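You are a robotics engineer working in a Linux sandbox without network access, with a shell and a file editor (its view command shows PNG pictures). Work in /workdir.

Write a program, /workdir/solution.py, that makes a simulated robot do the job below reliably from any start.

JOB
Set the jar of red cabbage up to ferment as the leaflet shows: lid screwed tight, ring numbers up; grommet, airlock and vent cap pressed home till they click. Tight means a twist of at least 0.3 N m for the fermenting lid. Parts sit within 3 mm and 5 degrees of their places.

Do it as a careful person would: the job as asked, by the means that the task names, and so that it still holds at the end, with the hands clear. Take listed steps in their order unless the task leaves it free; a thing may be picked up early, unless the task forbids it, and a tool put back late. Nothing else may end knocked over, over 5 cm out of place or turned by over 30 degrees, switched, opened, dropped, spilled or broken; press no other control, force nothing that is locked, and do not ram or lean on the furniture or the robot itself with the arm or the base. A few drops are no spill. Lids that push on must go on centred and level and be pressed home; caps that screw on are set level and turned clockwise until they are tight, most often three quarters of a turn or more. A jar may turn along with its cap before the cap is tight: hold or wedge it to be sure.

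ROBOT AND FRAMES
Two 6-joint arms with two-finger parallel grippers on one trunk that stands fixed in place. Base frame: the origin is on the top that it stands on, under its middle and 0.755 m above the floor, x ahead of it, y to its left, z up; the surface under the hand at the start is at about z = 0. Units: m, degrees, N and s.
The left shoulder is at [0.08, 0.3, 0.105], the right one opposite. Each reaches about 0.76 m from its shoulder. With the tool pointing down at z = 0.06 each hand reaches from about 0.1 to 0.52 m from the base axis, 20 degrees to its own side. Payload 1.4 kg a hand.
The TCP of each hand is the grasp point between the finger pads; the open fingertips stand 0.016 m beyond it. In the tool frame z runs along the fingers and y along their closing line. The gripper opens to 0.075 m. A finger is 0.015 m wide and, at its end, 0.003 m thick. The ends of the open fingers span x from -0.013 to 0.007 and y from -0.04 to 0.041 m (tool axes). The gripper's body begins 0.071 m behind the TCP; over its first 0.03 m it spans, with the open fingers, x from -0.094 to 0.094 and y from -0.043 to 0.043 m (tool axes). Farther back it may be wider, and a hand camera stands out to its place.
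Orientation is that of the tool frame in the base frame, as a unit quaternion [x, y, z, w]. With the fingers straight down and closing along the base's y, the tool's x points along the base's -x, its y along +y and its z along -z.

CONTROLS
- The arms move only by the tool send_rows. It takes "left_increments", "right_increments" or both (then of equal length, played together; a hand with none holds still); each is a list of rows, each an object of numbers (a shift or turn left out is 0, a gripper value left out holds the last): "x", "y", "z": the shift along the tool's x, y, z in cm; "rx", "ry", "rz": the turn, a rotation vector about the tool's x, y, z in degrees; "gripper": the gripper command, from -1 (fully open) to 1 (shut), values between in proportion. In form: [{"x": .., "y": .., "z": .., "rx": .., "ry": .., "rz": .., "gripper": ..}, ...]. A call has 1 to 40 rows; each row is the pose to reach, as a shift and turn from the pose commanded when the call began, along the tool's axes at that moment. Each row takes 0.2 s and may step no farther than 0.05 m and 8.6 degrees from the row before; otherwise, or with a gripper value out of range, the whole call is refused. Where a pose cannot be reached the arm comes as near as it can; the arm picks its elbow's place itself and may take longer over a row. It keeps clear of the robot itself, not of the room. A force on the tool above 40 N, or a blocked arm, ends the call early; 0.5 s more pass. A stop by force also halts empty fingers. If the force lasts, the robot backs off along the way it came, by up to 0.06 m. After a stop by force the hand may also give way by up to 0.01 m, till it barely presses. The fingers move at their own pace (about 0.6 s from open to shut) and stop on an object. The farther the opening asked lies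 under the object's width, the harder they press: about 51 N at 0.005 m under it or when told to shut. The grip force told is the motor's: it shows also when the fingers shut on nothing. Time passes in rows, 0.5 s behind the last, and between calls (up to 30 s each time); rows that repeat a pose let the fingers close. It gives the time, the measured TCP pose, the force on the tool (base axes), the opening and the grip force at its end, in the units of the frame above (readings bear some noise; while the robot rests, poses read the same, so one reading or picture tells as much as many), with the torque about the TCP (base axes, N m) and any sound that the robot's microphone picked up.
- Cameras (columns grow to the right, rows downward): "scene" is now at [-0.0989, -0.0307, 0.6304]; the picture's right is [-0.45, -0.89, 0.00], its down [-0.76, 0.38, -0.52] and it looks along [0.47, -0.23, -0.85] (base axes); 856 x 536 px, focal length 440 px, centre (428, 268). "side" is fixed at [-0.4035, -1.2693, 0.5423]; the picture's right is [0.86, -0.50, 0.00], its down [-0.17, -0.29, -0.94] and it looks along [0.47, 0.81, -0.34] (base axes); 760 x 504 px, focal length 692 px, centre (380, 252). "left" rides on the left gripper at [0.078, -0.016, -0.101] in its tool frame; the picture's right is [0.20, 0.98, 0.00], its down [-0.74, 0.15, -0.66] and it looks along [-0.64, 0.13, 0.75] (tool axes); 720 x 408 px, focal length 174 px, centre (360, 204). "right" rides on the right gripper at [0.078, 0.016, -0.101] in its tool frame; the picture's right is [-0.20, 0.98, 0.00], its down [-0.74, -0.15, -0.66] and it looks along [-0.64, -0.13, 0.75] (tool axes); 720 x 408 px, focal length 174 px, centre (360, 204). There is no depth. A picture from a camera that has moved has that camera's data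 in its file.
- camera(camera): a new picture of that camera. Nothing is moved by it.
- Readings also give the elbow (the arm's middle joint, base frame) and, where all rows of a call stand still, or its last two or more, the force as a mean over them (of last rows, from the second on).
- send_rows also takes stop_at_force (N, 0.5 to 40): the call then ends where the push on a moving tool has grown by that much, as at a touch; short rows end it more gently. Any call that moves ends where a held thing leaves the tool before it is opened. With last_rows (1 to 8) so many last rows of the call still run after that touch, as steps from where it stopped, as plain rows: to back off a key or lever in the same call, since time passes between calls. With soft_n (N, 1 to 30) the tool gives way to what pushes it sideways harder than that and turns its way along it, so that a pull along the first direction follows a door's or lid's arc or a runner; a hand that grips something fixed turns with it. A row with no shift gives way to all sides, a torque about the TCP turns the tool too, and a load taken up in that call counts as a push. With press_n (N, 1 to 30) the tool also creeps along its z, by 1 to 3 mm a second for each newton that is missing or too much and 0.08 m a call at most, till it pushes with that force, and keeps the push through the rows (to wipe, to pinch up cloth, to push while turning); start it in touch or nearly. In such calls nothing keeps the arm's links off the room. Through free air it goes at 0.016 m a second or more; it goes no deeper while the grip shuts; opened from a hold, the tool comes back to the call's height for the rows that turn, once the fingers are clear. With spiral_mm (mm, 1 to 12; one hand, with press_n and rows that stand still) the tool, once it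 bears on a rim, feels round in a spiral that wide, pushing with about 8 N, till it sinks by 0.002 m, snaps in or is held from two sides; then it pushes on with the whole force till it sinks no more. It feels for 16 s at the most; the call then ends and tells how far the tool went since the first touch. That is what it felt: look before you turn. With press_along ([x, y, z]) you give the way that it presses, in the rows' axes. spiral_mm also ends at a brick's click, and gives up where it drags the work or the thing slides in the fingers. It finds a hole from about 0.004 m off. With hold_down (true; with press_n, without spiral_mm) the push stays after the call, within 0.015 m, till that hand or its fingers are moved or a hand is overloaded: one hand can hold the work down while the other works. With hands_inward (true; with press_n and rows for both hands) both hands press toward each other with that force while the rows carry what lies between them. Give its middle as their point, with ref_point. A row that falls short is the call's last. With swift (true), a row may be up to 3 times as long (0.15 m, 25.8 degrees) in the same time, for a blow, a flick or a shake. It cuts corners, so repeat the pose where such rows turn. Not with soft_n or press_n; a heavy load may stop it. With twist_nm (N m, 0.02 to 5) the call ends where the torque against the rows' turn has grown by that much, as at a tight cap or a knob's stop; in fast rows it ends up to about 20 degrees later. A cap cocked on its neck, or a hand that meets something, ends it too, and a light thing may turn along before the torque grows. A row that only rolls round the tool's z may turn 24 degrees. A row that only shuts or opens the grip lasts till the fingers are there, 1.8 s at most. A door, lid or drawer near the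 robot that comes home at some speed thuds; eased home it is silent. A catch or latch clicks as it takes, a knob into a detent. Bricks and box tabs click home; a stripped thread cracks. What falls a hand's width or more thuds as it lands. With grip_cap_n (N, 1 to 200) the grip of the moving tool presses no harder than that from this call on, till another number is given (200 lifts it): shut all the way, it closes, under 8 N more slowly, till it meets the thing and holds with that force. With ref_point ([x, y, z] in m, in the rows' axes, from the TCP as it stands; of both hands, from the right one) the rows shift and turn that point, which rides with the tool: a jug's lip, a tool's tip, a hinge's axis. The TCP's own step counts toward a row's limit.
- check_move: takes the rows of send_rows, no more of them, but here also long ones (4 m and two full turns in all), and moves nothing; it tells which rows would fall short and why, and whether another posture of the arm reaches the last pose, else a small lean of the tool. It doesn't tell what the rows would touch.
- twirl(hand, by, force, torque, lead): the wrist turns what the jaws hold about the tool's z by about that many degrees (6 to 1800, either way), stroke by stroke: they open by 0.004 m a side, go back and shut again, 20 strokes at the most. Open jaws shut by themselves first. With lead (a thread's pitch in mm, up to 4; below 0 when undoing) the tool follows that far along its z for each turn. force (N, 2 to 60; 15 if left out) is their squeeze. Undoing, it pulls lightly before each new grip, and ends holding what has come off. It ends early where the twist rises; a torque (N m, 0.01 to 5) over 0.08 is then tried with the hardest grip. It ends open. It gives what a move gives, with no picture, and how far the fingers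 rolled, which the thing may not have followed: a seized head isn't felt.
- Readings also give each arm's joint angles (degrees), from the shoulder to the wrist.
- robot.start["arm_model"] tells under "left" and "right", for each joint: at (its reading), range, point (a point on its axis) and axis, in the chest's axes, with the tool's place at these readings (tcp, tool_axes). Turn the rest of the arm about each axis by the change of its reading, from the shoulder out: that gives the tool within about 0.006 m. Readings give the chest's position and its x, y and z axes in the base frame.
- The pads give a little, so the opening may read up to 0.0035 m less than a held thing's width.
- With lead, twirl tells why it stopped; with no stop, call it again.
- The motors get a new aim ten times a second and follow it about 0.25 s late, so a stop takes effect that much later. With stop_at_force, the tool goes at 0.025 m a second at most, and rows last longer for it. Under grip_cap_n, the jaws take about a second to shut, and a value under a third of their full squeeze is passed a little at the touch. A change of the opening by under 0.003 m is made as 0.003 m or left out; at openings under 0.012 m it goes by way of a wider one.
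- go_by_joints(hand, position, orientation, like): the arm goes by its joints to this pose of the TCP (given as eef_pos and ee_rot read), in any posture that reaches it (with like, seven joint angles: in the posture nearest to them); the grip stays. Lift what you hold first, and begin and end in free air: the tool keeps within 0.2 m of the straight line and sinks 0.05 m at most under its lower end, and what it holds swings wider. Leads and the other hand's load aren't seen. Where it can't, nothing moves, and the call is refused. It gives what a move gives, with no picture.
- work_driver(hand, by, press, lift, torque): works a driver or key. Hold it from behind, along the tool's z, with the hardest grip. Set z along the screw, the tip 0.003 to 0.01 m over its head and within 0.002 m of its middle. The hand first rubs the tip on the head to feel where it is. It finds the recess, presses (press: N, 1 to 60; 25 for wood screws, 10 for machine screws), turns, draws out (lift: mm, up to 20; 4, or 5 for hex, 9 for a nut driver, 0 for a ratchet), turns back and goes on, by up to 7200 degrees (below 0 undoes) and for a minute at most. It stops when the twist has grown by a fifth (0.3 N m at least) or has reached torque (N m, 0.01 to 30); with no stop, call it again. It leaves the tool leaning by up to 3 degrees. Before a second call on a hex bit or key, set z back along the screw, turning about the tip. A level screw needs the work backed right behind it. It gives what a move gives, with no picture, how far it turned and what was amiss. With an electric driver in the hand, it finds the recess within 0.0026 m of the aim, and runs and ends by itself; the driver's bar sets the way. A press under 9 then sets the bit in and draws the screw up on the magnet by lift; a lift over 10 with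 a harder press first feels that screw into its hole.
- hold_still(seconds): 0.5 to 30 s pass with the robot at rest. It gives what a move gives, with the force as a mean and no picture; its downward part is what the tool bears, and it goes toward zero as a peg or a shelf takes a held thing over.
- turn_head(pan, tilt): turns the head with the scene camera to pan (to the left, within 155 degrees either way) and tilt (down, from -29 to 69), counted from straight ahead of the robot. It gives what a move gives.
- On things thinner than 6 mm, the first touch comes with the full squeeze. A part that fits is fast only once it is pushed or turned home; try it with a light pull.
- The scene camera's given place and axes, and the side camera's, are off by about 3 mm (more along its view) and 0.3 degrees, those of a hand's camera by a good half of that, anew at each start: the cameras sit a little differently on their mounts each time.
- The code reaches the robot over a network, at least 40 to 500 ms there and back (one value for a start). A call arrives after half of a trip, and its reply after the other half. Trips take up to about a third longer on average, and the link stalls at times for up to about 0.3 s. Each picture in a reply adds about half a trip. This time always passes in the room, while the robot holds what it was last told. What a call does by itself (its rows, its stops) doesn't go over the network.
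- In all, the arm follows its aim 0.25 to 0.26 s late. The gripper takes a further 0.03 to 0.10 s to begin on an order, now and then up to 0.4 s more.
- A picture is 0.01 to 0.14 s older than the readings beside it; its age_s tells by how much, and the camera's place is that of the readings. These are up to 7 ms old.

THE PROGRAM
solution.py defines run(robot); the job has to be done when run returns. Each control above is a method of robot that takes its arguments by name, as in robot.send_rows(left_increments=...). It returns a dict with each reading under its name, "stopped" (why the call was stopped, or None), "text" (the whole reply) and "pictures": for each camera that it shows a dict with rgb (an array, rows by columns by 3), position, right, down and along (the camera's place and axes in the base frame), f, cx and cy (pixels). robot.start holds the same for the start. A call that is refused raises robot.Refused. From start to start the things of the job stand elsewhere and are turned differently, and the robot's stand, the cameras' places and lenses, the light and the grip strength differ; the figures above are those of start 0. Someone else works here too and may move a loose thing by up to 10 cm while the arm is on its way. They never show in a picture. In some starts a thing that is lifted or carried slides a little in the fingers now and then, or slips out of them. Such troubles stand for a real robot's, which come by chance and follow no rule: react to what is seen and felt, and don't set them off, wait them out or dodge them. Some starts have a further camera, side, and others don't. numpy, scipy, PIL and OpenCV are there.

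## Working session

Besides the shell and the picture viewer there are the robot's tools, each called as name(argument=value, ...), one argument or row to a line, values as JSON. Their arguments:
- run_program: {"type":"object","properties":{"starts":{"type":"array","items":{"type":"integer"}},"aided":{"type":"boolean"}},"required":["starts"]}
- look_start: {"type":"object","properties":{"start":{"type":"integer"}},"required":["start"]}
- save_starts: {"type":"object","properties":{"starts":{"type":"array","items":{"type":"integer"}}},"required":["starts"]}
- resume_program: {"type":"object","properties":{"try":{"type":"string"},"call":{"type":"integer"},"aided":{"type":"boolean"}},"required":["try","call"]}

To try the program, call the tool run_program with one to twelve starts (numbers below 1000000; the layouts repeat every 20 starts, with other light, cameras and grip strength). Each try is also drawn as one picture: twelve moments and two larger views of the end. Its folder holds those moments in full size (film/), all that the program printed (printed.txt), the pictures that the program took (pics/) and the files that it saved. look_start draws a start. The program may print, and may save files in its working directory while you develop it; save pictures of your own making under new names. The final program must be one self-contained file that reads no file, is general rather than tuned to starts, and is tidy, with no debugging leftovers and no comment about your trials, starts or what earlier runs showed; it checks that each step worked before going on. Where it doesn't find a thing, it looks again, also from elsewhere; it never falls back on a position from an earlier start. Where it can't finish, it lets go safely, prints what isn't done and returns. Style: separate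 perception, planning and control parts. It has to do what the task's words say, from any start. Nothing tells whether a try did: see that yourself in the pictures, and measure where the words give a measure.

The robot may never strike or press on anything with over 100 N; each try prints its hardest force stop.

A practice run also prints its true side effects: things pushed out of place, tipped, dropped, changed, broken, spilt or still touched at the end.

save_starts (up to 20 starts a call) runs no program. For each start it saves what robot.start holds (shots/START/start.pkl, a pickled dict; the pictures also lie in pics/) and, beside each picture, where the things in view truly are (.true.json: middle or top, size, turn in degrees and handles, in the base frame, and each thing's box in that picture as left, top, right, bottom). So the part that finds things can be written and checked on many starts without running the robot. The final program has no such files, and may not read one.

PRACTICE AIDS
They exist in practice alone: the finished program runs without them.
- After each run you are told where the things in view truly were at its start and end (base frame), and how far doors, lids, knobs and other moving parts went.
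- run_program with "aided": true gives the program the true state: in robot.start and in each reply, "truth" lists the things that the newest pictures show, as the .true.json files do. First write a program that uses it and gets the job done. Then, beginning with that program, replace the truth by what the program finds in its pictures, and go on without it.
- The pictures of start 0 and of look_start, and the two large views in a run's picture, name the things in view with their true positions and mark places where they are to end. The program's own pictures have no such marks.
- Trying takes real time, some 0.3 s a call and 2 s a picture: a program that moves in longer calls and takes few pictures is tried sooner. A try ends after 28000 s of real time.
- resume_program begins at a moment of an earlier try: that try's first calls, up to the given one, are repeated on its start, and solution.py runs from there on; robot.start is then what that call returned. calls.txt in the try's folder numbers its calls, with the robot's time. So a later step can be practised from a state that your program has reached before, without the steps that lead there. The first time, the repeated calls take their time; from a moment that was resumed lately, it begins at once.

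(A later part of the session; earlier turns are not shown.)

```bash
cd /workdir && cat src/p0_geometry.py src/p1_things.py src/p1_z_parts.py
```

```text
"""Sets a jar of red cabbage up to ferment, in the order of its leaflet.

The file has five parts: geometry, models (of the things and the robot), perception, planning
and control. The job itself is put together from them at the end.

Lengths are in metres and angles in radians, except in tables marked mm. The world frame has its
origin on the table under the middle of the board, x across the board and z up.
"""
import cv2
import numpy as np
from scipy.spatial import ConvexHull
from scipy.spatial.transform import Rotation

# ======================================================================================
# Geometry
# ======================================================================================

MM = 1e-3
DEG = np.pi / 180
UP = np.array([0.0, 0.0, 1.0])
X, Y, Z = 0, 1, 2


def norm(v):
    return np.linalg.norm(v, axis=-1)


def unit(v):
    return v / (norm(v)[..., None] + 1e-12)


def dot(a, b):
    return (a * b).sum(-1)


def angle_between(a, b):
    return np.arccos(np.clip(dot(unit(a), unit(b)), -1, 1))


def pose(place=(0, 0, 0), axes=np.eye(3)):
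    """4 x 4 pose(s) from a place and a rotation matrix."""
    place, axes = np.asarray(place, float), np.asarray(axes, float)
    out = np.zeros(np.broadcast_shapes(place.shape[:-1], axes.shape[:-2]) + (4, 4))
    out[..., :3, :3], out[..., :3, 3], out[..., 3, 3] = axes, place, 1
    return out


def turn(axis, angle):
    """Pose(s) of a turn about the X, Y or Z axis."""
    i, j = (axis + 1) % 3, (axis + 2) % 3
    out = np.zeros(np.shape(angle) + (4, 4))
    out[..., axis, axis] = out[..., 3, 3] = 1
    out[..., i, i] = out[..., j, j] = np.cos(angle)
    out[..., j, i] = np.sin(angle)
    out[..., i, j] = -out[..., j, i]
    return out


def inverse(T):
    axes = np.swapaxes(T[..., :3, :3], -1, -2)
    return pose(-(axes @ T[..., :3, 3:])[..., 0], axes)


def apply(T, points):
    """Points (n x 3) carried by one pose or by each of many."""
    return np.asarray(points, float) @ np.swapaxes(T[..., :3, :3], -1, -2) + T[..., None, :3, 3]


def spin(vector):
    """Rotation matrix of a rotation vector."""
    return cv2.Rodrigues(np.asarray(vector, float))[0]


def spin_vector(axes):
    return Rotation.from_matrix(axes).as_rotvec()


def nudged(T, step):
    """A pose shifted by step[:3] and turned about its own origin by step[3:], in world axes."""
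    return pose(T[:3, 3] + step[:3], spin(step[3:]) @ T[:3, :3])


def difference(A, B):
    """The step that nudges pose B to pose A."""
    return np.r_[A[:3, 3] - B[:3, 3], spin_vector(A[:3, :3] @ B[:3, :3].T)]


def along_axis(place, axis):
    """A pose whose z is the given axis and whose y is level."""
    axis = unit(np.asarray(axis, float))
    side = np.cross(UP, axis)
    side = unit(side) if norm(side) > 1e-6 else np.array([0.0, 1.0, 0.0])
    return pose(place, np.c_[np.cross(side, axis), side, axis])


def grid(*values):
    """Every combination of the values, as one flat array for each."""
    return [a.ravel() for a in np.meshgrid(*values, indexing="ij")]


def robust_weight(residual, scale):
    return 1 / (1 + (residual / scale) ** 2) ** 2


class Block:
    """A convex body, kept as its corners and the planes that bound it."""

    def __init__(self, corners, planes=None):
        self.corners = np.asarray(corners, float)
        if planes is None:
            planes = np.unique(np.round(ConvexHull(self.corners).equations, 6), axis=0)
        self.planes = planes

    @classmethod
    def box(cls, xs, ys, zs):
        """From its spans in mm."""
        return cls(np.transpose(grid(xs, ys, zs)) * MM)

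    @classmethod
    def drum(cls, x, y, radius, zs):
        """An upright cylinder, in mm."""
        around, z = grid(np.arange(10) * np.pi / 5, zs)
        return cls(np.c_[x + radius * np.cos(around), y + radius * np.sin(around), z] * MM)

    def moved(self, T):
        return Block(apply(T, self.corners), self.planes @ inverse(T))

    def distance(self, points):
        """How far points lie outside; near the corners it errs on the short side."""
        return (points @ self.planes[:, :3].T + self.planes[:, 3]).max(-1)

    def hides(self, eye, points):
        """Which points lie behind the body as seen from the eye."""
        height = self.planes[:, :3] @ eye + self.planes[:, 3]
        rate = (points - eye) @ self.planes[:, :3].T
        crossing = -height / np.where(np.abs(rate) < 1e-12, 1e-12, rate)
        enter = np.where(rate < 0, crossing, 0).max(-1)
        leave = np.where(rate < 0, 1, crossing).min(-1)
        return enter < leave


# ======================================================================================
# Models: the board and what is fixed to it
# ======================================================================================

BOARD_HALF = np.array([120, 310]) * MM
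BOARD_TOP = 12 * MM
BOARD_COLOUR = np.array([110.0, 122.0, 106.0])
JAR_RIM = 137 * MM
LEAFLET_FACE = np.array([(266.8, -140, 3.3), (266.8, 280.4, 3.3), (418.1, 280.4, 265.6), (418.1, -140, 265.6)]) * MM

BOARD = Block.box((-120, 120), (-310, 310), (-10, 12))
HOLDER = Block.box((-56, 56), (-56, 56), (0, 38))
JAR_BODY = Block.box((-44, 44), (-44, 44), (12, 112))
JAR_NECK = Block.drum(0, 0, 43, (100, 137))
SOCKETS = [Block.drum(50, -120, 17, (0, 32)), Block.drum(-69, -201, 15, (0, 20))]


def board_edges(eye):
    """Lines (from, to, side on which it is darker) that can be seen from the eye whatever the
    stage of the job: the outlines of board, holder and leaflet."""
    lines = []
    for k, sign in zip(*grid((X, Y), (-1, 1))):
        out, run = np.eye(3)[k] * sign, np.eye(3)[1 - k]
        if eye @ out > BOARD_HALF[k]:
            middle, dark = out * (BOARD_HALF[k] - 0.4 * MM) + 11.2 * MM * UP, out - UP
        else:
            middle = out * (BOARD_HALF[k] - 2.4 * MM) + 10 * MM * UP
            dark = unit(np.cross(eye - middle, run))
            dark *= np.sign(dark @ out)
            middle += 2 * MM * dark
        lines.append((middle - run * BOARD_HALF[1 - k], middle + run * BOARD_HALF[1 - k], dark))
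        if eye @ out > 70 * MM:
            middle = (55.6 * out + 36.6 * UP) * MM
            lines.append((middle - run * 52 * MM, middle + run * 52 * MM, out - UP))
    for a, b in zip(LEAFLET_FACE, np.roll(LEAFLET_FACE, -1, 0)):
        lines.append((a, b, unit(a + b - 2 * LEAFLET_FACE.mean(0))))
    return lines


# ======================================================================================
# Models: the parts
# ======================================================================================

class Shape:
    """A solid of revolution, given by its section (radius, height in mm; anticlockwise).
    Its frame lies on its axis at half its height, with z toward the end that is to be on top."""

    def __init__(self, section):
        section = np.array(section, float) * MM
        self.radius, self.height = section.max(0)
        self.section = section - (0, self.height / 2)
        self.reach = norm(self.section).max()
        self.normals = unit(np.roll(self.section, -1, 0) - self.section)[:, ::-1] * (1, -1)
        self.cell = 0.25 * MM
        self.filled = np.zeros((int(self.radius / self.cell) + 3, int(self.height / self.cell) + 5), np.uint8)
        cv2.fillPoly(self.filled, [np.round(section[:, ::-1] / self.cell + (2, 0)).astype(np.int32)], 1)
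        self.outlines = {}
        hull = self.section[ConvexHull(self.section).vertices]
        around, k = grid(np.arange(12) * np.pi / 6, np.flatnonzero(hull[:, 0] > 0))
        self.block = Block(self.revolve(hull[k], around))

    @staticmethod
    def revolve(in_section, around):
        radius, height = np.moveaxis(np.asarray(in_section), -1, 0)
        return np.stack(np.broadcast_arrays(radius * np.cos(around), radius * np.sin(around), height), -1)

    def contains(self, points):
        i = np.minimum(norm(points[..., :2]) / self.cell + 0.5, self.filled.shape[0] - 1).astype(int)
        j = np.clip((points[..., 2] + self.height / 2) / self.cell + 2.5, 0, self.filled.shape[1] - 1).astype(int)
        return self.filled[i, j] > 0

    def distance(self, points):
        """How far points (in the shape's frame) lie outside the solid."""
        flat = np.stack([norm(points[..., :2]), points[..., 2]], -1)[..., None, :] - self.section
        sides = np.roll(self.section, -1, 0) - self.section
        share = np.clip(dot(flat, sides) / dot(sides, sides), 0, 1)
        return norm(flat - share[..., None] * sides).min(-1) * np.where(self.contains(points), -1, 1)

    def outline(self, T, eye):
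        """The edges that show from the eye when the shape has pose T: their points, runs and outward
        directions in the world, and which of them lie against the background."""
        local = apply(inverse(T), [eye])[0]
        key = (round(np.arctan2(local[2], norm(local[:2])) / (2 * DEG)), round(np.log(norm(local)) / 0.15))
        if key not in self.outlines:
            self.outlines[key] = self.trace(self.revolve(
                np.exp(key[1] * 0.15) * np.array([np.cos(key[0] * 2 * DEG), np.sin(key[0] * 2 * DEG)]), 0))
        points, runs, outs, outer = self.outlines[key]
        T = T @ turn(Z, np.arctan2(local[1], local[0]))
        return apply(T, points), runs @ T[:3, :3].T, outs @ T[:3, :3].T, outer

    def trace(self, eye):
        """Rims and flanks as seen from an eye in the shape's x-z plane."""
        spacing = np.clip(self.reach / 11, 1.2 * MM, 3.5 * MM)
        found = []
        for i, (corner, normal) in enumerate(zip(self.section, self.normals)):
            before, after = self.normals[i - 1], self.section[(i + 1) % len(self.section)]
            if corner[0] > 0 and before[0] * normal[1] - before[1] * normal[0] > 0:
                around = np.linspace(0, 2 * np.pi, max(14, int(2 * np.pi * corner[0] / spacing)), endpoint=False)
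                points = self.revolve(corner, around)
                faces = sum(dot(self.revolve(n, around), eye - points) > 0 for n in (before, normal))
                sharp = (faces == 1) | ((faces == 2) & (before @ normal < 0.5))
                found.append([a[sharp] for a in (points, self.revolve((1, 0), around + np.pi / 2),
                                                 self.revolve(unit(before + normal), around), faces == 1)])
            grazing = (normal @ corner - normal[1] * eye[2]) / (normal[0] * eye[0] + 1e-12)
            if normal[0] > 0.05 and abs(grazing) < 1:
                count = max(1, int(norm(after - corner) / spacing))
                share, around = grid((np.arange(count) + 0.5) / count, np.arccos(grazing) * np.array([-1, 1]))
                found.append([self.revolve(corner + share[:, None] * (after - corner), around),
                              self.revolve(unit(after - corner), around), self.revolve(normal, around), share > 0])
        points, runs, outs, rims = (np.concatenate(column) for column in zip(*found))
        rays = unit(eye - points)[:, None] * np.arange(0, 2 * self.reach, 0.8 * MM)[:, None]
        hidden = self.contains((points + 0.6 * MM * outs)[:, None] + rays).any(1)
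        outer = rims & ~self.contains((points + 1.5 * MM * outs)[:, None] - rays).any(1)
        return [a[~hidden] for a in (points, runs, outs, outer)]


class Part:
    """What is known of a part beforehand."""

    def __init__(self, name, section, colour, spread, shade):
        self.name, self.shape = name, Shape(section)
        self.colour, self.spread, self.shade = np.array(colour), np.array(spread), shade


PLATE = Part("press plate", [(0, 0), (35, 0), (35, 4), (6, 4), (6, 42), (0, 42)], (0, 0), (1, 1), (0, 1))
WEIGHT = Part("stoneware weight", [(7, 0), (33, 0), (33, 14), (12, 14), (12, 31), (7, 31)], (0, 0), (1, 1), (0, 1))
LID = Part("fermenting lid", [(7, 16), (41.5, 16), (41.5, 0), (45, 0), (45, 20), (21, 20), (21, 37), (15, 37), (15, 49), (7, 49)], (0, 0), (1, 1), (0, 1))
RING = Part("day counter ring", [(16, 0), (26, 0), (26, 10), (16, 10)], (0, 0), (1, 1), (0, 1))
GROMMET = Part("grommet", [(4, 0), (6.5, 0), (6.5, 9), (12, 9), (12, 17), (4, 17)], (0, 0), (1, 1), (0, 1))
AIRLOCK = Part("airlock", [(0, 0), (2.5, 0), (4, 3), (4, 15), (8, 15), (8, 19), (16, 28), (16, 77), (14.5, 77), (14.5, 30), (0, 30)], (0, 0), (1, 1), (0, 1))
FLOAT = Part("airlock float", [(0, 26), (8.5, 26), (8.5, 0), (10, 0), (10, 28), (0, 28)], (0, 0), (1, 1), (0, 1))
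CAP = Part("vent cap", [(0, 8), (16.5, 8), (16.5, 0), (20, 0), (20, 11), (0, 11)], (0, 0), (1, 1), (0, 1))
PARTS = (PLATE, WEIGHT, LID, RING, GROMMET, AIRLOCK, FLOAT, CAP)
```

```bash
cd /workdir && cat src/p2_robot.py src/p3_views.py
```

```text
# ======================================================================================
# Models: the robot
# ======================================================================================

SIDES = ("left", "right")
JOINT_AXES = (Z, Y, Y, Y, Z, X)
FULL_OPENING = 75 * MM

# One finger in the tool frame, with its pad on y = 0 (mm).
FINGER = np.array([(7, 0, 17), (0, 0, 17), (7, 3, 17), (0, 3, 17), (10, 0, -68), (8, 25, -66),
                   (7.5, 21, -47), (-62, 0, -68), (-55, 20, -68)]) * MM
FINGERS = {sign: Block(FINGER * (1, sign, 1)) for sign in (-1, 1)}
HAND_BODY = [Block.box((-84, -2), (-54, 54), (-102, -64)), Block.drum(-44, 0, 33, (-200, -100))]
HAND_CAMERA = [Block.box((60, 96), (-34, 34), (-122, -88)), Block.box((-20, 70), (-22, 22), (-150, -112))]
ARM_LINKS = {0: Block.drum(0, 0, 55, (-105, 40)),
             1: Block.box((-30, 295), (-42, 42), (-36, 36)),
             2: Block.box((-30, 285), (-40, 40), (-30, 75)),
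             3: Block.box((-30, 105), (-40, 40), (-55, 55))}


def finger_edges(side):
    return []


class Arm:
    """Kinematics of one arm as its motors tell them, in the robot's base frame.

    The joints are a turn about the vertical, three about parallel level axes, a sideways swing
    and a roll. Their angles count from the arm stretched out along x.
    """

    def __init__(self, model, chest):
        live = [i for i, axis in enumerate(model["axis"]) if any(axis)]
        point = np.array(model["point"])[live] + chest
        axis = unit(np.array(model["axis"])[live])
        at = np.array(model["at"])[live] * DEG
        wrist = point[4] + axis[4] * dot(point[5] - point[4], axis[4])
        self.start_pose = pose(np.array(model["tcp"]) + chest,
                               Rotation.from_matrix(np.transpose(model["tool_axes"])).as_matrix())
        self.foot = np.r_[point[0, :2], point[1, 2]]
        heading = np.arctan2(-axis[1, 0], axis[1, 1])
        spans = np.diff([self.foot, point[1], point[2], point[3], wrist], axis=0) @ turn(Z, heading)[:3, :3]
        pitch = np.arctan2(-spans[1:, 2], spans[1:, 0])
        self.links = np.r_[0, np.hypot(spans[:, 0], spans[:, 2]), 0]
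        self.tool = np.eye(4)
        swing = np.arcsin(dot(self.start_pose[:3, 2], axis[1]))
        q = np.r_[heading, pitch[0], np.diff(pitch), swing, 0]
        sign = np.sign([dot(frame[:3, k], a) for frame, k, a in zip(self.chain(q), JOINT_AXES, axis)])
        q[5] = sign[5] * at[5]
        self.tool = inverse(self.chain(q)[-1]) @ self.start_pose
        ends = (np.array(model["range"])[live] * DEG - at[:, None]) * sign[:, None] + q[:, None]
        self.low, self.high = ends.min(1), ends.max(1)

    def chain(self, q):
        """The frames of the six links and of the tool."""
        frames = [pose(self.foot)]
        for i, axis in enumerate(JOINT_AXES):
            joint = turn(axis, q[..., i])
            joint[..., 0, 3] = self.links[i]
            frames.append(frames[-1] @ joint)
        return frames[1:] + [frames[-1] @ self.tool]

    def forward(self, q):
        return self.chain(q)[-1]

    def joints_for(self, T):
        """Joint angles (elbow up) for tool pose(s); NaN where the arm is too short."""
        wrist = T @ inverse(self.tool)
        offset = wrist[..., :3, 3] - self.foot
        heading = np.arctan2(offset[..., 1], offset[..., 0])
        axes = turn(Z, -heading) @ wrist
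        swing = np.arcsin(np.clip(axes[..., 1, 0], -1, 1))
        pitch = np.arctan2(-axes[..., 2, 0], axes[..., 0, 0])
        rest = turn(Z, -swing) @ turn(Y, -pitch) @ axes
        _, shoulder, upper, fore, last, _ = self.links
        out = norm(offset[..., :2]) - shoulder - last * np.cos(pitch)
        down = -offset[..., 2] - last * np.sin(pitch)
        bend = (out ** 2 + down ** 2 - upper ** 2 - fore ** 2) / (2 * upper * fore)
        elbow = np.arccos(np.where(np.abs(bend) < 1, bend, np.nan))
        lift = np.arctan2(down, out) - np.arctan2(fore * np.sin(elbow), upper + fore * np.cos(elbow))
        return np.stack([heading, lift, elbow, pitch - lift - elbow, swing,
                         np.arctan2(rest[..., 2, 1], rest[..., 1, 1])], -1)

    def margin(self, q):
        """The angle left to the nearest joint limit."""
        return np.nan_to_num(np.minimum(q - self.low, self.high - q).min(-1), nan=-1.0)

    @staticmethod
    def jacobian(frames, point):
        """Shift of a point that rides with the tool, and the tool's turn, for each joint's turn."""
        axes = np.stack([f[..., :3, k] for f, k in zip(frames, JOINT_AXES)], -2)
        levers = point[..., None, :] - np.stack([f[..., :3, 3] for f in frames[:6]], -2)
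        return np.swapaxes(np.concatenate([np.cross(axes, levers), axes], -1), -1, -2)


class HeadModel:
    """Where the scene camera truly is, given where it is said to be."""

    def __init__(self, base):
        self.base = base
        self.state = np.zeros(6)
        self.cov = np.diag(np.repeat([4 * MM, 0.4 * DEG], 3) ** 2)

    def expect(self, told):
        self.cov += np.diag(np.repeat([0.5 * MM, 0.1 * DEG], 3) ** 2)
        return told

    def camera(self, told, state):
        """The camera's world pose and its derivative by the state."""
        T = self.base @ told
        return T @ nudged(np.eye(4), state), np.kron(np.eye(2), T[:3, :3])


class ArmModel:
    """Where an arm truly is, given its readings. Every picture of its camera refines the state:
    offsets of the joints, their sag under gravity, their play, and the poses of foot and camera."""

    OFFSET, SAG, PLAY, FOOT, MOUNT = (slice(i, i + 6) for i in range(0, 30, 6))
    PLAY_SPREAD = np.array([0.15, 0.06, 0.06, 0.12, 0.12, 0.15]) * DEG

    def __init__(self, arm, base, told_camera):
        self.arm, self.base = arm, base
        self.mount = inverse(arm.start_pose) @ told_camera
        self.seen_at = arm.joints_for(arm.start_pose)
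        self.state = np.zeros(30)
        self.state[self.OFFSET] = np.array([0, 0.25, 0.9, 0, 0, 0]) * DEG
        self.state[self.SAG] = np.array([0, 0.5, -1.2, 3.5, 4.5, 1.5]) * DEG
        self.state[self.FOOT] = (0, 0, 0, 0, -1 * DEG, 0)
        self.cov = np.diag(np.r_[np.array([0.7, 0.7, 0.7, 3, 1.5, 4]) * DEG,
                                 np.array([0.1, 1, 1, 1.5, 1.5, 1.5]) * DEG, self.PLAY_SPREAD,
                                 np.array([6, 6, 3]) * MM, np.array([0.4, 0.5, 0.5]) * DEG,
                                 np.array([1.7, 1.7, 2.5]) * MM, [0.2 * DEG] * 3] ** 2)

    def lever(self, q):
        frames = self.arm.chain(q)
        return -self.arm.jacobian(frames, frames[-1][..., :3, 3])[..., 2, :]

    def bend(self, q, state):
        return state[self.OFFSET] + state[self.PLAY] + state[self.SAG] * self.lever(q)

    def stand(self, state):
        foot = pose(self.arm.foot)
        return self.base @ nudged(foot, state[self.FOOT]) @ inverse(foot)

    def chain(self, q, state=None):
        """World frames of the links and the tool at these readings."""
        state = self.state if state is None else state
        stand = self.stand(state)
        return [stand @ frame for frame in self.arm.chain(q + self.bend(q, state))]

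    def tool(self, q):
        return self.chain(q)[-1]

    def joints_for(self, T):
        """The readings at which the tool has the given world pose(s)."""
        true = self.arm.joints_for(inverse(self.stand(self.state)) @ T)
        return true - self.bend(true - self.bend(true, self.state), self.state)

    def lens(self, state=None):
        """The camera's pose in the tool frame."""
        return self.mount @ nudged(np.eye(4), (self.state if state is None else state)[self.MOUNT])

    def expect(self, q):
        """Gets ready for a new picture: the play of the joints that have moved is unknown again."""
        kept = np.ones(30)
        kept[self.PLAY] = np.exp(-np.abs(q - self.seen_at) / (np.array([1, 8, 8, 8, 8, 8]) * DEG) - 0.03)
        self.state *= kept
        self.cov *= np.outer(kept, kept)
        self.cov[self.PLAY, self.PLAY] += np.diag((1 - kept[self.PLAY] ** 2) * self.PLAY_SPREAD ** 2)
        self.seen_at = q
        return q

    def camera(self, q, state):
        """The camera's world pose and its derivative by the state."""
        frames = self.chain(q, state)
        T = frames[-1] @ self.lens(state)
        by_joint = self.arm.jacobian(frames, T[:3, 3])
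        by_foot = np.eye(6)
        by_foot[:3, 3:] = np.cross(T[:3, 3] - frames[0][:3, 3], np.eye(3))
        return T, np.hstack([by_joint, by_joint * self.lever(q), by_joint,
                             by_foot @ np.kron(np.eye(2), self.base[:3, :3]), np.kron(np.eye(2), T[:3, :3])])

    def blocks(self, q, opening, with_camera=True):
        """The arm's bodies in the world."""
        frames = self.chain(q)
        hand = [finger.moved(pose((0, sign * opening / 2, 0))) for sign, finger in FINGERS.items()] + HAND_BODY
        hand += HAND_CAMERA if with_camera else []
        return [b.moved(frames[-1]) for b in hand] + [b.moved(frames[i]) for i, b in ARM_LINKS.items()]


# ======================================================================================
# Perception: pictures and where they were taken from
# ======================================================================================

class View:
    """A picture, the world pose of its camera, and the bodies that hide things from it."""

    def __init__(self, name, picture):
        self.name = name
        self.image = picture["rgb"].astype(np.float32)
        self.size = np.array(self.image.shape[1::-1])
        self.focal = picture["f"]
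        self.centre = np.array([picture["cx"], picture["cy"]]) - 0.5
        axes = np.c_[picture["right"], picture["down"], picture["along"]]
        self.told = pose(picture["position"], Rotation.from_matrix(axes).as_matrix())
        self.T = self.told
        self.blocks = []
        self.maps = {}

    @property
    def eye(self):
        return self.T[:3, 3]

    def project(self, points, T=None):
        local = apply(inverse(self.T if T is None else T), points)
        return local[..., :2] / np.maximum(local[..., 2:], 1e-3) * self.focal + self.centre

    def depth(self, points):
        return (points - self.eye) @ self.T[:3, 2]

    def frames(self, points, border=4):
        """Which points lie in the picture."""
        at = self.project(points)
        return (self.depth(points) > 0.02) & ((at > border) & (at < self.size - 1 - border)).all(-1)

    def sees(self, points, more=()):
        """Which points lie in the picture with nothing known in front of them."""
        seen = self.frames(points)
        for block in (*self.blocks, *more):
            seen &= ~block.hides(self.eye, points)
        return seen

    @staticmethod
    def sample(image, at):
        flat = at.reshape(-1, at.shape[-2], 2).astype(np.float32)
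        values = cv2.remap(image, flat, None, cv2.INTER_LINEAR, borderMode=cv2.BORDER_REPLICATE)
        return values.reshape(at.shape[:-1] + image.shape[2:])

    def greenness(self):
        """Tells board and leaflet from the wooden table, whatever the light."""
        smooth = cv2.GaussianBlur(self.image, (0, 0), 1.0) + 4
        return np.log(smooth[..., 1] / smooth[..., 0])

    def across(self, points, runs, outs):
        """Where edges appear, and the direction in the picture that leads out across them."""
        at = self.project(points)
        normal = unit(self.project(points + 1e-4 * runs) - at)[:, ::-1] * (1, -1)
        return at, normal * np.sign(dot(self.project(points + 1e-4 * outs) - at, normal))[:, None]

    def profiles(self, image, at, normal, offsets):
        """The image along short lines across edges, each a mean of three side by side."""
        line = at[:, None] + offsets[:, None] * normal[:, None]
        run = (normal[:, ::-1] * (1, -1))[:, None]
        return sum(self.sample(image, line + k * run) for k in (-1, 0, 1)) / 3

    def slope(self, points, normal):
        """Pixels that a point moves along the normal for each metre that it moves in the world."""
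        local = apply(inverse(self.T), points)
        rate = np.c_[normal, -dot(normal, local[:, :2]) / local[:, 2]] * (self.focal / local[:, 2:])
        return rate @ self.T[:3, :3].T


def peak(score, offsets, reach):
    """The best offset of each row, between samples, favouring those near zero; and its score."""
    best = (score * np.exp(-0.5 * (offsets / reach) ** 2))[:, 1:-1].argmax(1) + 1
    before, at, after = (score[np.arange(len(score)), best + k] for k in (-1, 0, 1))
    shift = np.clip((before - after) / np.minimum(before - 2 * at + after, -1e-9) / 2, -1, 1)
    return offsets[best] + shift * (offsets[1] - offsets[0]), np.where(at >= np.maximum(before, after) * 0.9, at, 0)


def spread_along(lines, spacing):
    """Points along lines, with each one's run and outward direction."""
    parts = []
    for a, b, out in lines:
        share = np.linspace(0.04, 0.96, max(2, int(norm(b - a) / spacing)))[:, None]
        parts.append((a + (b - a) * share, np.tile(unit(b - a), (len(share), 1)), np.tile(out, (len(share), 1))))
    return [np.concatenate(column) for column in zip(*parts)]


def brightness_edges(view, points, runs, outs, reach):
    """Finds where it gets darker across the given edges. Gives which were found, where, and their normals."""
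    if "brightness" not in view.maps:
        view.maps["brightness"] = view.image @ np.array([0, 0.6, 0.4], np.float32)
    at, normal = view.across(points, runs, outs)
    offsets = np.arange(-reach - 1, reach + 1.1, 0.5)
    level = view.profiles(view.maps["brightness"], at, normal, offsets)
    offset, fall = peak(level[:, :-2] - level[:, 2:], offsets[1:-1], reach)
    return fall > np.maximum(3, 0.05 * level.mean(1)), at + offset[:, None] * normal, normal


def find_board(view):
    """The board's rough pose in the base frame, from a picture whose pose is taken as told."""
    cell, count = 5 * MM, 300
    middle = np.array([0.3, 0.0, BOARD_TOP])
    x, y = grid(*[(np.arange(count) - count / 2) * cell] * 2)
    size = np.round(2 * BOARD_HALF[::-1] / cell).astype(int)
    green, best = view.greenness(), (0.0, None)
    green = np.clip(green - np.percentile(green, 96), -0.5, 0) + 0.25

    def summed(image, grow):
        return cv2.boxFilter(image, -1, tuple(int(s) for s in size + grow), normalize=False,
                             borderType=cv2.BORDER_CONSTANT)

    for yaw in np.arange(-90, 90, 3) * DEG:
        frame = pose(middle) @ turn(Z, yaw)
        points = apply(frame, np.c_[x, y, 0 * x]).reshape(count, count, 3)
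        level = view.sample(green, view.project(points)) * view.frames(points)
        score = (summed(level, 0) - 0.8 * (summed(level, 12) - summed(level, 0))) / size.prod()
        index = np.unravel_index(score.argmax(), score.shape)
        if score[index] > best[0]:
            best = score[index], pose(points[index] * (1, 1, 0), frame[:3, :3])
    return best[1] if best[0] > 0.08 else None


def lock_on(view, model, reading, rng):
    """A state of the camera's model under which the board's outline roughly fits the picture."""
    T, by_state = model.camera(reading, model.state)
    cov = by_state @ model.cov @ by_state.T
    points, runs, outs = spread_along(board_edges(T[:3, 3]), 15 * MM)
    seen = view.sees(points)
    if seen.sum() < 10:
        return model.state
    at, normal = view.across(points[seen], runs[seen], outs[seen])
    green, mean, spread = view.greenness(), np.zeros(6), cov * 1.5
    for width in (16, 10, 6, 4, 3):
        steps = rng.multivariate_normal(mean, spread, 400)
        tried = pose(T[:3, 3] + steps[:, :3], Rotation.from_rotvec(steps[:, 3:]).as_matrix() @ T[:3, :3])
        at = view.project(points[seen], tried)
        framed = ((at > 0) & (at < view.size)).all(-1)
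        smooth = cv2.GaussianBlur(green, (0, 0), width / 3)
        step = view.sample(smooth, at - width / 2 * normal) - view.sample(smooth, at + width / 2 * normal)
        score = np.where(framed, np.clip(step, -0.2, 0.5), 0.15).mean(1) - 0.002 * dot(steps, steps @ np.linalg.inv(cov))
        elite = steps[np.argsort(-score)[:30]]
        mean, spread = elite.mean(0), np.cov(elite.T) + 0.1 * spread
    return model.state + model.cov @ by_state.T @ np.linalg.solve(cov, mean)


def localise(view, model, reading, rng, finger_lines=()):
    """Sets the view's pose from the fixed edges in it and teaches the camera's model what they show.
    Edges of the hand's own fingers tell how its camera is mounted. Gives the share of edges that fit."""
    view.T, by_state = model.camera(reading, model.state)
    doubt = np.sqrt(np.diag(by_state @ model.cov @ by_state.T))
    lost = (doubt[3:].max() + doubt[:3].max() / 0.3) * view.focal > 3
    state = lock_on(view, model, reading, rng) if lost else model.state
    prior = np.linalg.inv(model.cov)
    for reach, scale in ((6, 3), (4, 2), (3, 1.2), (2, 0.8))[0 if lost else 1:]:
        view.T = model.camera(reading, state)[0]
        edges = spread_along(board_edges(view.eye), 8 * MM)
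        edges = [column[view.sees(edges[0])] for column in edges]
        riding = np.zeros(len(edges[0]), bool)
        if len(finger_lines):
            to_world = view.T @ inverse(model.lens(state))
            points, runs, outs = spread_along(finger_lines, 2 * MM)
            carried = apply(to_world, points), runs @ to_world[:3, :3].T, outs @ to_world[:3, :3].T
            edges = [np.concatenate(pair) for pair in zip(edges, carried)]
            riding = np.r_[riding, np.ones(len(points), bool)]
        if (~riding).sum() < 15:
            view.T = model.camera(reading, model.state)[0]
            return 0.0
        found, target, normal = brightness_edges(view, *edges, reach)
        for _ in range(3):
            view.T, by_state = model.camera(reading, state)
            if riding.any():
                edges[0][riding] = apply(view.T @ inverse(model.lens(state)), points)
            residual = dot(target - view.project(edges[0]), normal)
            slope = view.slope(edges[0], normal)
            rows = -np.c_[slope, np.cross(edges[0] - view.eye, slope)] @ by_state
            rows[riding, :-6] = 0
            weight = found * robust_weight(residual, scale) / 0.9 ** 2
            information = rows.T @ (rows * weight[:, None]) + prior
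            state = state + np.linalg.solve(information, rows.T @ (weight * residual) + prior @ (model.state - state))
    share = np.mean((found & (np.abs(residual) < 0.7))[~riding])
    if share > 0.4:
        model.state, model.cov = state, np.linalg.inv(information)
    view.T = model.camera(reading, model.state)[0]
    return share


def board_gain(view):
    """Gains for red, green and blue that give the board its own colour, if enough of it is seen."""
    x, y = grid(np.linspace(-1, 1, 12) * (BOARD_HALF[X] - 0.01), np.linspace(-1, 1, 30) * (BOARD_HALF[Y] - 0.01))
    points = np.c_[x, y, np.full(len(x), BOARD_TOP)]
    points = points[view.sees(points)]
    if len(points) < 30:
        return None
    colours = view.sample(view.image, view.project(points)) + 1
    level = colours.mean(1, keepdims=True)
    colour = np.median(colours / level, 0) * np.percentile(level, 65)
    return (BOARD_COLOUR / colour).astype(np.float32)


class Sight:
    """Turns pictures into views with known poses and even colours."""

    def __init__(self, arms, start_pictures):
        self.arms = arms
        self.told = {side: View(side, start_pictures[side]).told for side in SIDES}
        self.models = {}
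        self.gains = {}
        self.rng = np.random.default_rng(0)

    def anchor(self, picture):
        """Fixes the world frame to the board in a scene picture. Tells whether that worked."""
        view = View("scene", picture)
        board = find_board(view)
        if board is None:
            return False
        model = HeadModel(inverse(board))
        model.cov *= 9
        view.T, view.blocks = model.camera(view.told, model.state)[0], [HOLDER, JAR_BODY, JAR_NECK]
        if localise(view, model, view.told, self.rng) < 0.4:
            return False
        board = view.told @ inverse(view.T)
        base = inverse(pose(board[:3, 3] * (1, 1, 0)) @ turn(Z, np.arctan2(board[1, 0], board[0, 0])))
        self.base = base
        self.models = {side: ArmModel(self.arms[side], base, self.told[side]) for side in SIDES}
        self.models["scene"] = HeadModel(base)
        return True

    def view(self, name, picture, joints, openings):
        view, model = View(name, picture), self.models[name]
        reading = model.expect(view.told if name == "scene" else joints[name])

        def place_blocks():
            view.blocks = [HOLDER, JAR_BODY, JAR_NECK]
            for side in SIDES:
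                view.blocks += self.models[side].blocks(joints[side], openings[side], side != name)

        view.T = model.camera(reading, model.state)[0]
        place_blocks()
        wide_open = name != "scene" and openings[name] > FULL_OPENING - 1 * MM
        view.fit = localise(view, model, reading, self.rng, finger_edges(name) if wide_open else ())
        place_blocks()
        gain = board_gain(view) if view.fit > 0.4 else None
        if gain is not None:
            self.gains[name] = gain
        view.image = view.image * self.gains.get(name, np.float32(1))
        return view
```

```bash
cd /workdir && cat src/p6_control.py dev/lib.py dev/hooks.py dev/e_common.py dev/e5.py dev/build.sh dev/mont.py dev/t9.py
```

```text
# ======================================================================================
# Control
# ======================================================================================

STIFFNESS = np.array([80.0, 80.0, 80.0, 10.0, 10.0, 10.0])
FRICTION = np.array([0.25, 0.45, 0.55, 0.37, 0.42, 0.25]) * DEG
SCATTER = np.array([0.13, 0.16, 0.25, 0.16, 0.11, 0.13]) * DEG
ROWS_PER_CALL = 40


class Trouble(Exception):
    """A step did not go as planned."""


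class Interrupted(Trouble):
    """The robot ended a move early."""


class Hand:
    """Moves one arm. Its joints are soft and stick, so each is aimed ahead of where it is to go by
    a lead that is learnt on the way, and forces are made by aiming the joints farther still."""

    def __init__(self, rig, side, arm):
        self.rig, self.side, self.arm = rig, side, arm
        self.aim = self.q
        self.bias, self.way, self.load = np.zeros((3, 6))

    def reading(self, name):
        return self.rig.readings[f"{self.side}_{name}"]

    @property
    def q(self):
        return self.arm.joints_for(pose(self.reading("eef_pos"), Rotation.from_quat(self.reading("ee_rot")).as_matrix()))

    @property
    def opening(self):
        return self.reading("grip_width")

    @property
    def model(self):
        return self.rig.sight.models[self.side]

    @property
    def tool(self):
        return self.model.tool(self.q)

    def jump(self, q):
        """Goes to a posture by the robot's own planner, which makes the aim exactly known."""
        T = self.arm.forward(q)
        self.rig.call("go_by_joints", hand=self.side, position=T[:3, 3].tolist(),
                      orientation=Rotation.from_matrix(T[:3, :3]).as_quat().tolist())
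        self.way = np.sign(q - self.aim) * (np.abs(q - self.aim) > 3 * FRICTION)
        self.aim = q

    def send(self, aims, gripper=None, **options):
        """Plays joint aims as rows."""
        aims = np.clip(aims, self.arm.low + 0.2 * DEG, self.arm.high - 0.2 * DEG)
        for first in range(0, len(aims), ROWS_PER_CALL):
            part = aims[first:first + ROWS_PER_CALL]
            steps = inverse(self.arm.forward(self.aim)) @ self.arm.forward(part)
            values = np.c_[steps[:, :3, 3] * 100, spin_vector(steps[:, :3, :3]) / DEG]
            rows = [dict(zip(("x", "y", "z", "rx", "ry", "rz"), row)) for row in values.tolist()]
            if gripper is not None:
                rows = [dict(row, gripper=gripper) for row in rows]
            reply = self.rig.call("send_rows", **{f"{self.side}_increments": rows}, **options)
            self.aim = part[-1]
            why = reply["stopped"] or next((key for key in reply if "approached as far" in key), None)
            if why:
                self.aim, self.way, self.load = self.q + self.bias, np.zeros(6), np.zeros(6)
                raise Interrupted(why)

    def follow(self, path, loads=None, since=None, rest=1):
        """Passes through the postures of a path, one a row, with extra joint torques if given."""
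        loads = np.zeros_like(path) if loads is None else loads
        aims = []
        for step, q, load in zip(np.diff(path, axis=0, prepend=[self.q if since is None else since]), path, loads):
            self.way = np.clip(self.way + step / (0.02 * DEG), -1, 1)
            aims.append(q + self.bias + FRICTION * self.way + load / STIFFNESS)
        self.load = loads[-1]
        self.send(np.array(aims + aims[-1:] * rest))

    def travel(self, path):
        """Follows a path through free air and learns the joints' leads from where they end."""
        self.follow(path)
        self.bias += 0.35 * np.clip(path[-1] - self.q, -DEG, DEG) * (np.abs(self.way) > 0.99)

    def settle(self, q, measure, tolerance, tries=6):
        """Corrects the posture till its error, as the rows of the measure weigh it, is within the
        tolerance. Every move scatters, so only the joints that help most are moved."""
        for _ in range(tries):
            now = self.q
            error = measure @ (q - now)
            if norm(error) < tolerance:
                return True
            options = []
            for chosen in np.transpose(grid(*[(False, True)] * 6))[1:]:
                step = np.zeros(6)
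                step[chosen] = np.linalg.lstsq(measure[:, chosen], error, rcond=None)[0]
                cost = norm(error - measure @ step) ** 2 + ((measure * SCATTER * chosen) ** 2).sum()
                options.append((cost if self.arm.margin(now + step) > DEG else np.inf, step))
            step = min(options, key=lambda option: option[0])[1]
            self.way = np.sign(step)
            self.follow((now + step)[None], rest=0)
            self.bias += 0.25 * np.clip(now + step - self.q, -DEG, DEG) * (step != 0)
        return norm(measure @ (q - self.q)) < tolerance

    def grip(self, opening, force=200):
        """Moves the fingers to an opening; they stop on what is between them with at most that force."""
        command = float(np.clip(1 - 2 * opening / FULL_OPENING, -1, 1))
        self.send(np.array([self.aim] * 3), command, grip_cap_n=force)


class Rig:
    """The robot: its latest readings, its two hands and its cameras."""

    def __init__(self, robot):
        self.robot, self.readings, self.sounds = robot, robot.start, []
        chest = np.round(robot.start["chest position"], 3)
        arms = {side: Arm(robot.start["arm_model"][side], chest) for side in SIDES}
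        self.sight = Sight(arms, robot.start["pictures"])
        self.hands = {side: Hand(self, side, arms[side]) for side in SIDES}

    def call(self, control, **arguments):
        try:
            reply = getattr(self.robot, control)(**arguments)
        except self.robot.Refused as refusal:
            raise Trouble(f"{control} was refused: {refusal}")
        if "clock" in reply:
            self.readings = reply
        return reply

    def picture(self, camera):
        return self.call("camera", camera=camera)["pictures"][camera]

    def look(self, camera, picture=None):
        return self.sight.view(camera, picture or self.picture(camera),
                               {side: hand.q for side, hand in self.hands.items()},
                               {side: hand.opening for side, hand in self.hands.items()})
import glob,pickle,json,sys,time,os
exec(''.join(open(f).read() for f in sorted(glob.glob('/workdir/src/p*.py'))))
sys.path.insert(0,'/workdir/dev')
from mont import mont
np.set_printoptions(linewidth=200,precision=3,suppress=True)
def rd(l,h): return pose(l[h+'_eef_pos'],Rotation.from_quat(l[h+'_ee_rot']).as_matrix())
def start(s): return pickle.load(open(f'/workdir/shots/{s%20}/start.pkl','rb'))
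def truth0(s): return {t['name']:t for c in('side','left','right','scene') for t in json.load(open(f'/workdir/shots/{s%20}/pics/000_{c}.true.json'))['things']}
def draw(v,curves=(),scale=1,crop=None,blocks=False,gamma=1):
    im=cv2.resize((np.clip(v.image/255,0,1)**gamma*255).astype(np.uint8),None,fx=scale,fy=scale,interpolation=cv2.INTER_CUBIC)
    if blocks:
        for b in v.blocks:
            if v.depth(b.corners).min()>0.005:
                cv2.polylines(im,[cv2.convexHull(np.clip((v.project(b.corners)+.5)*scale,-1e4,1e4).astype(np.int32))],True,(0,255,255),1)
    for P,col in curves:
        P=np.asarray(P)
        if len(P)==0: continue
        uv=v.project(P[v.depth(P)>0.01]) if P.shape[1]==3 else P
        for p in (uv+0.5)*scale-0.5:
            if np.abs(p).max()<1e4: cv2.circle(im,(int(round(p[0]*16)),int(round(p[1]*16))),10,col,-1,cv2.LINE_AA,4)
    if crop is not None:
        c=(np.array(crop)*scale).astype(int); im=cv2.copyMakeBorder(im,600,600,600,600,cv2.BORDER_CONSTANT)[c[1]+600:c[3]+600,c[0]+600:c[2]+600]
    return im
def filepic(path):
    from PIL import Image
    d=json.load(open(path[:-4]+'.json')); d['rgb']=np.array(Image.open(path).convert('RGB')); return d
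def load(run):
    f=open(f'/workdir/runs/{run}/log.pkl','rb'); L=[]
    while True:
        try: e=pickle.load(f)
        except Exception: break
        e['pic']['rgb']=cv2.imdecode(e['pic']['rgb'],1); L.append(e)
    return L
def replay(run,upto=None):
    """views of a logged run, localised anew"""
    st=pickle.load(open(f'/workdir/runs/{run}/start.pkl','rb')); L=load(run)[:upto]
    arms={h:Arm(st['arm_model'][h],np.array([0,0,.105])) for h in SIDES}
    S=Sight(arms,{c:filepic(f'/workdir/runs/{run}/pics/000_{c}.png') for c in SIDES}); S.anchor(filepic(f'/workdir/runs/{run}/pics/000_scene.png')); V=[]
    for e in L:
        J={h:arms[h].joints_for(rd(e['last'],h)) for h in SIDES}
        v=S.view(e['cam'],e['pic'],J,{h:e['last'][h+'_grip_width'] for h in SIDES}); v.e=e; v.tag=e['tag']; v.run=run; V.append(v)
        v.tools={h:S.models[h].tool(J[h]) for h in SIDES}; del e['pic']
    return S,V
def tw(v,name):
    t=v.e['truth']; return np.array(t[name]['centre'])-np.r_[t['fermenting board']['centre'][:2],0]
RUNS=['014_start25','014_start32','014_start36','014_start29','014_start31','014_start22','009_start0']


# ---- dev hooks
import pickle as _pk, time as _time
np.set_printoptions(linewidth=200,precision=2,suppress=True)
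_LOG=[]; _TRUTH={}; _txt=open('log.txt','w')
def say(*a): print(*a,file=_txt,flush=True)
_call=Rig.call
def _c(self,control,**k):
    r=_call(self,control,**k)
    for t in r.get('truth',[]) or []: _TRUTH[t['name']]=t
    if r.get('stopped'): say('STOPPED',r['stopped'])
    for key in r:
        if key not in self.robot.start and key not in('pictures',) and 'mean force' not in key and 'joints allow' not in key and key!='taken': say('  key',key,r[key])
    return r
Rig.call=_c
_look=Rig.look
_pf=open('log.pkl','wb')
def _l(self,camera,picture=None):
    p=picture or self.picture(camera)
    v=_look(self,camera,p)
    p=dict(p); p['rgb']=cv2.imencode('.png',p['rgb'],[cv2.IMWRITE_PNG_COMPRESSION,1])[1]
    v.n=len(_LOG); _LOG.append(1)
    _pk.dump(dict(tag=getattr(self,'tag',''),cam=camera,pic=p,last={k:x for k,x in self.readings.items() if k not in('pictures','text','truth')},truth=dict(_TRUTH),T=v.T,fit=v.fit,base=self.sight.base,states={k:m.state.copy() for k,m in self.sight.models.items()}),_pf); _pf.flush()
    say('pic',v.n,camera,getattr(self,'tag',''),'fit %.2f'%v.fit,'t=%.0f'%self.readings['clock'])
    return v
Rig.look=_l
def posture(hand,az,r,z,lean,roll=0,swing=0):
    s=1 if hand.side=='right' else -1
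    a=s*az*DEG; p=hand.arm.foot*(1,1,0)+[r*np.cos(a),r*np.sin(a),z]
    return hand.arm.joints_for(pose(p)@turn(Z,a+s*swing*DEG)@turn(Y,np.pi-lean*DEG)@turn(Z,s*roll*DEG))
def jpath(hand,q):
    q0=hand.q
    for n in range(1,200):
        P=q0+(q-q0)*np.linspace(0,1,n+1)[:,None]; T=hand.arm.forward(P)
        if norm(np.diff(T[:,:3,3],axis=0)).max()<0.03 and Rotation.from_matrix((inverse(T[:-1])@T[1:])[:,:3,:3]).magnitude().max()<6*DEG: return P[1:]
def run(robot):
    rig=Rig(robot); _pk.dump({k:v for k,v in robot.start.items() if k!='pictures'},open('start.pkl','wb'))
    for t in robot.start.get('truth',[]): _TRUTH[t['name']]=t
    assert rig.sight.anchor(robot.start['pictures']['scene'])
    for c in('scene','left','right'): rig.tag='start'; rig.look(c,robot.start['pictures'][c])
    rig.tag='survey'
    for h in rig.hands.values():
        h.jump(posture(h,0,.3,.2,20)); say(h.side,'jump miss',(h.aim-h.q)/DEG,h.way)
        for p in((25,.40,.26,35,30,-20),(55,.22,.2,15,-20),(0,.25,.2,16,0),(-30,.22,.2,16,0)):
            q=posture(h,*p); h.travel(jpath(h,q)); rig.look(h.side)
    rig.look('scene')
    for name in ['press plate','stoneware weight','fermenting lid','day counter ring','airlock float','grommet','airlock','vent cap']:
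        if name not in _TRUTH: continue
        c=np.array(_TRUTH[name]['centre']); h=rig.hands['left' if c[1]>0 else 'right']
        o=rig.hands['right' if c[1]>0 else 'left']; pk=posture(o,-30,.22,.2,16)
        if np.abs(o.q-pk).max()>.1: o.travel(jpath(o,pk))
        d=c[:2]-h.arm.foot[:2]; r=norm(d); az=np.arctan2(d[1],d[0])/DEG*(1 if h.side=='right' else -1)
        w=apply(rig.sight.base,[c])[0]; rig.tag=name
        cam=w[:2]-unit(d)*0.09; close=np.abs(w[:2]).max()<0.085
        hi=posture(h,az,r,.2,20 if r<.42 else 35); lo=posture(h,az,r,c[2]+.075 if not close else .17,12 if r<.42 else 25)
        if h.arm.margin(hi)<0.02 or h.arm.margin(lo)<0.02: continue
        try:
            h.travel(jpath(h,hi)); rig.look(h.side); h.travel(jpath(h,lo))
            if name in('grommet','press plate','vent cap'):
                e=[]; F=h.arm.chain(lo); J=h.arm.jacobian(F,F[-1][:3,3]); M=np.r_[J[:2]-np.outer(J[:2,1]/J[2,1],J[2]),J[2:3]*.15,J[3:]*.012]
                for k in range(6):
                    e.append('%.2f'%(norm(M@(lo-h.q))*1e3))
                    if h.settle(lo,M,.0004,tries=1): e.append('%.2f'%(norm(M@(lo-h.q))*1e3)); break
                say(name,' '.join(e),'bias',h.bias/DEG)
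            rig.look(h.side); h.travel(jpath(h,hi))
        except Trouble as t: say('trouble',t)
#!/bin/bash
# build.sh [extra files]: concatenates src + extras into solution.py
cd /workdir; cat src/p*.py "$@" > solution.py; python3 -m py_compile solution.py && wc -l solution.py
import sys
from PIL import Image
def mont(files,out,cols=2,scale=1.0,crop=None):
    ims=[Image.open(f).convert('RGB') if isinstance(f,str) else Image.fromarray(f) for f in files]
    if crop: ims=[i.crop(crop) for i in ims]
    ims=[i.resize((int(i.size[0]*scale),int(i.size[1]*scale)),Image.LANCZOS) for i in ims]
    W=max(i.size[0] for i in ims);H=max(i.size[1] for i in ims)
    m=Image.new('RGB',(cols*W,((len(ims)+cols-1)//cols)*H))
    for j,i in enumerate(ims): m.paste(i,((j%cols)*W,(j//cols)*H))
    m.save(out)
if __name__=='__main__':
    mont(sys.argv[4:],sys.argv[1],int(sys.argv[2]),float(sys.argv[3]))
from lib import *
import matplotlib; matplotlib.use('Agg'); import matplotlib.pyplot as plt
S_={p.name:[] for p in PARTS}; S_.update(board=[],table=[],socket=[]); rng=np.random.default_rng(0); G=[]
for run in RUNS:
    S,V=replay(run)
    for v in V:
        im=cv2.GaussianBlur(v.image,(0,0),.7)
        for p in PARTS:
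            t=v.e['truth'].get(p.name)
            if t is None or t['tilt']>3 and p is not AIRLOCK: continue
            c=tw(v,p.name)
            if p is AIRLOCK: P=c+rng.uniform(-1,1,(30,3))*.005
            else:
                P,r,o,outer=p.shape.outline(pose(c),v.eye); P=(P-o*.003)[outer]
            ok=v.sees(P)
            if ok.any() and v.depth(c)*1.0/v.focal<.0016: S_[p.name].append(v.sample(im,v.project(P[ok])))
        P=np.c_[rng.uniform(-.2,.2,150),rng.uniform(-.5,.4,150),np.full(150,.006)]; P=P[v.sees(P)]
        if len(P)==0: continue
        on=BOARD.distance(P); col=v.sample(im,v.project(P)); S_['board'].append(col[on<-.005]); S_['table'].append(col[on>.012])
    G.append([S.gains[k] for k in('scene','left','right')])
print(np.array(G).reshape(len(G),-1))
fig,ax=plt.subplots(1,3,figsize=(18,7)); cols=dict(zip(S_,['g','tan','m','b','k','c','y','r','0.6','saddlebrown','0.3']))
for k in list(S_)[::-1]:
    if not S_[k]: continue
    C=np.concatenate(S_[k])+6; C=C[rng.permutation(len(C))[:1500]]; u=np.log(C[:,0]/C[:,1]); w=np.log(C[:,2]/C[:,1]); l=np.log(C.mean(1)/120)
    print(k,[np.percentile(x,[5,25,50,75,95]).round(2).tolist() for x in(u,w,l)])
    for a,(x,y) in zip(ax,((u,w),(u,l),(w,l))): a.plot(x,y,'.',ms=2,color=cols[k],label=k)
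for a in ax: a.grid()
ax[0].legend(markerscale=5); plt.tight_layout(); plt.savefig('v/a.png',dpi=90)
```

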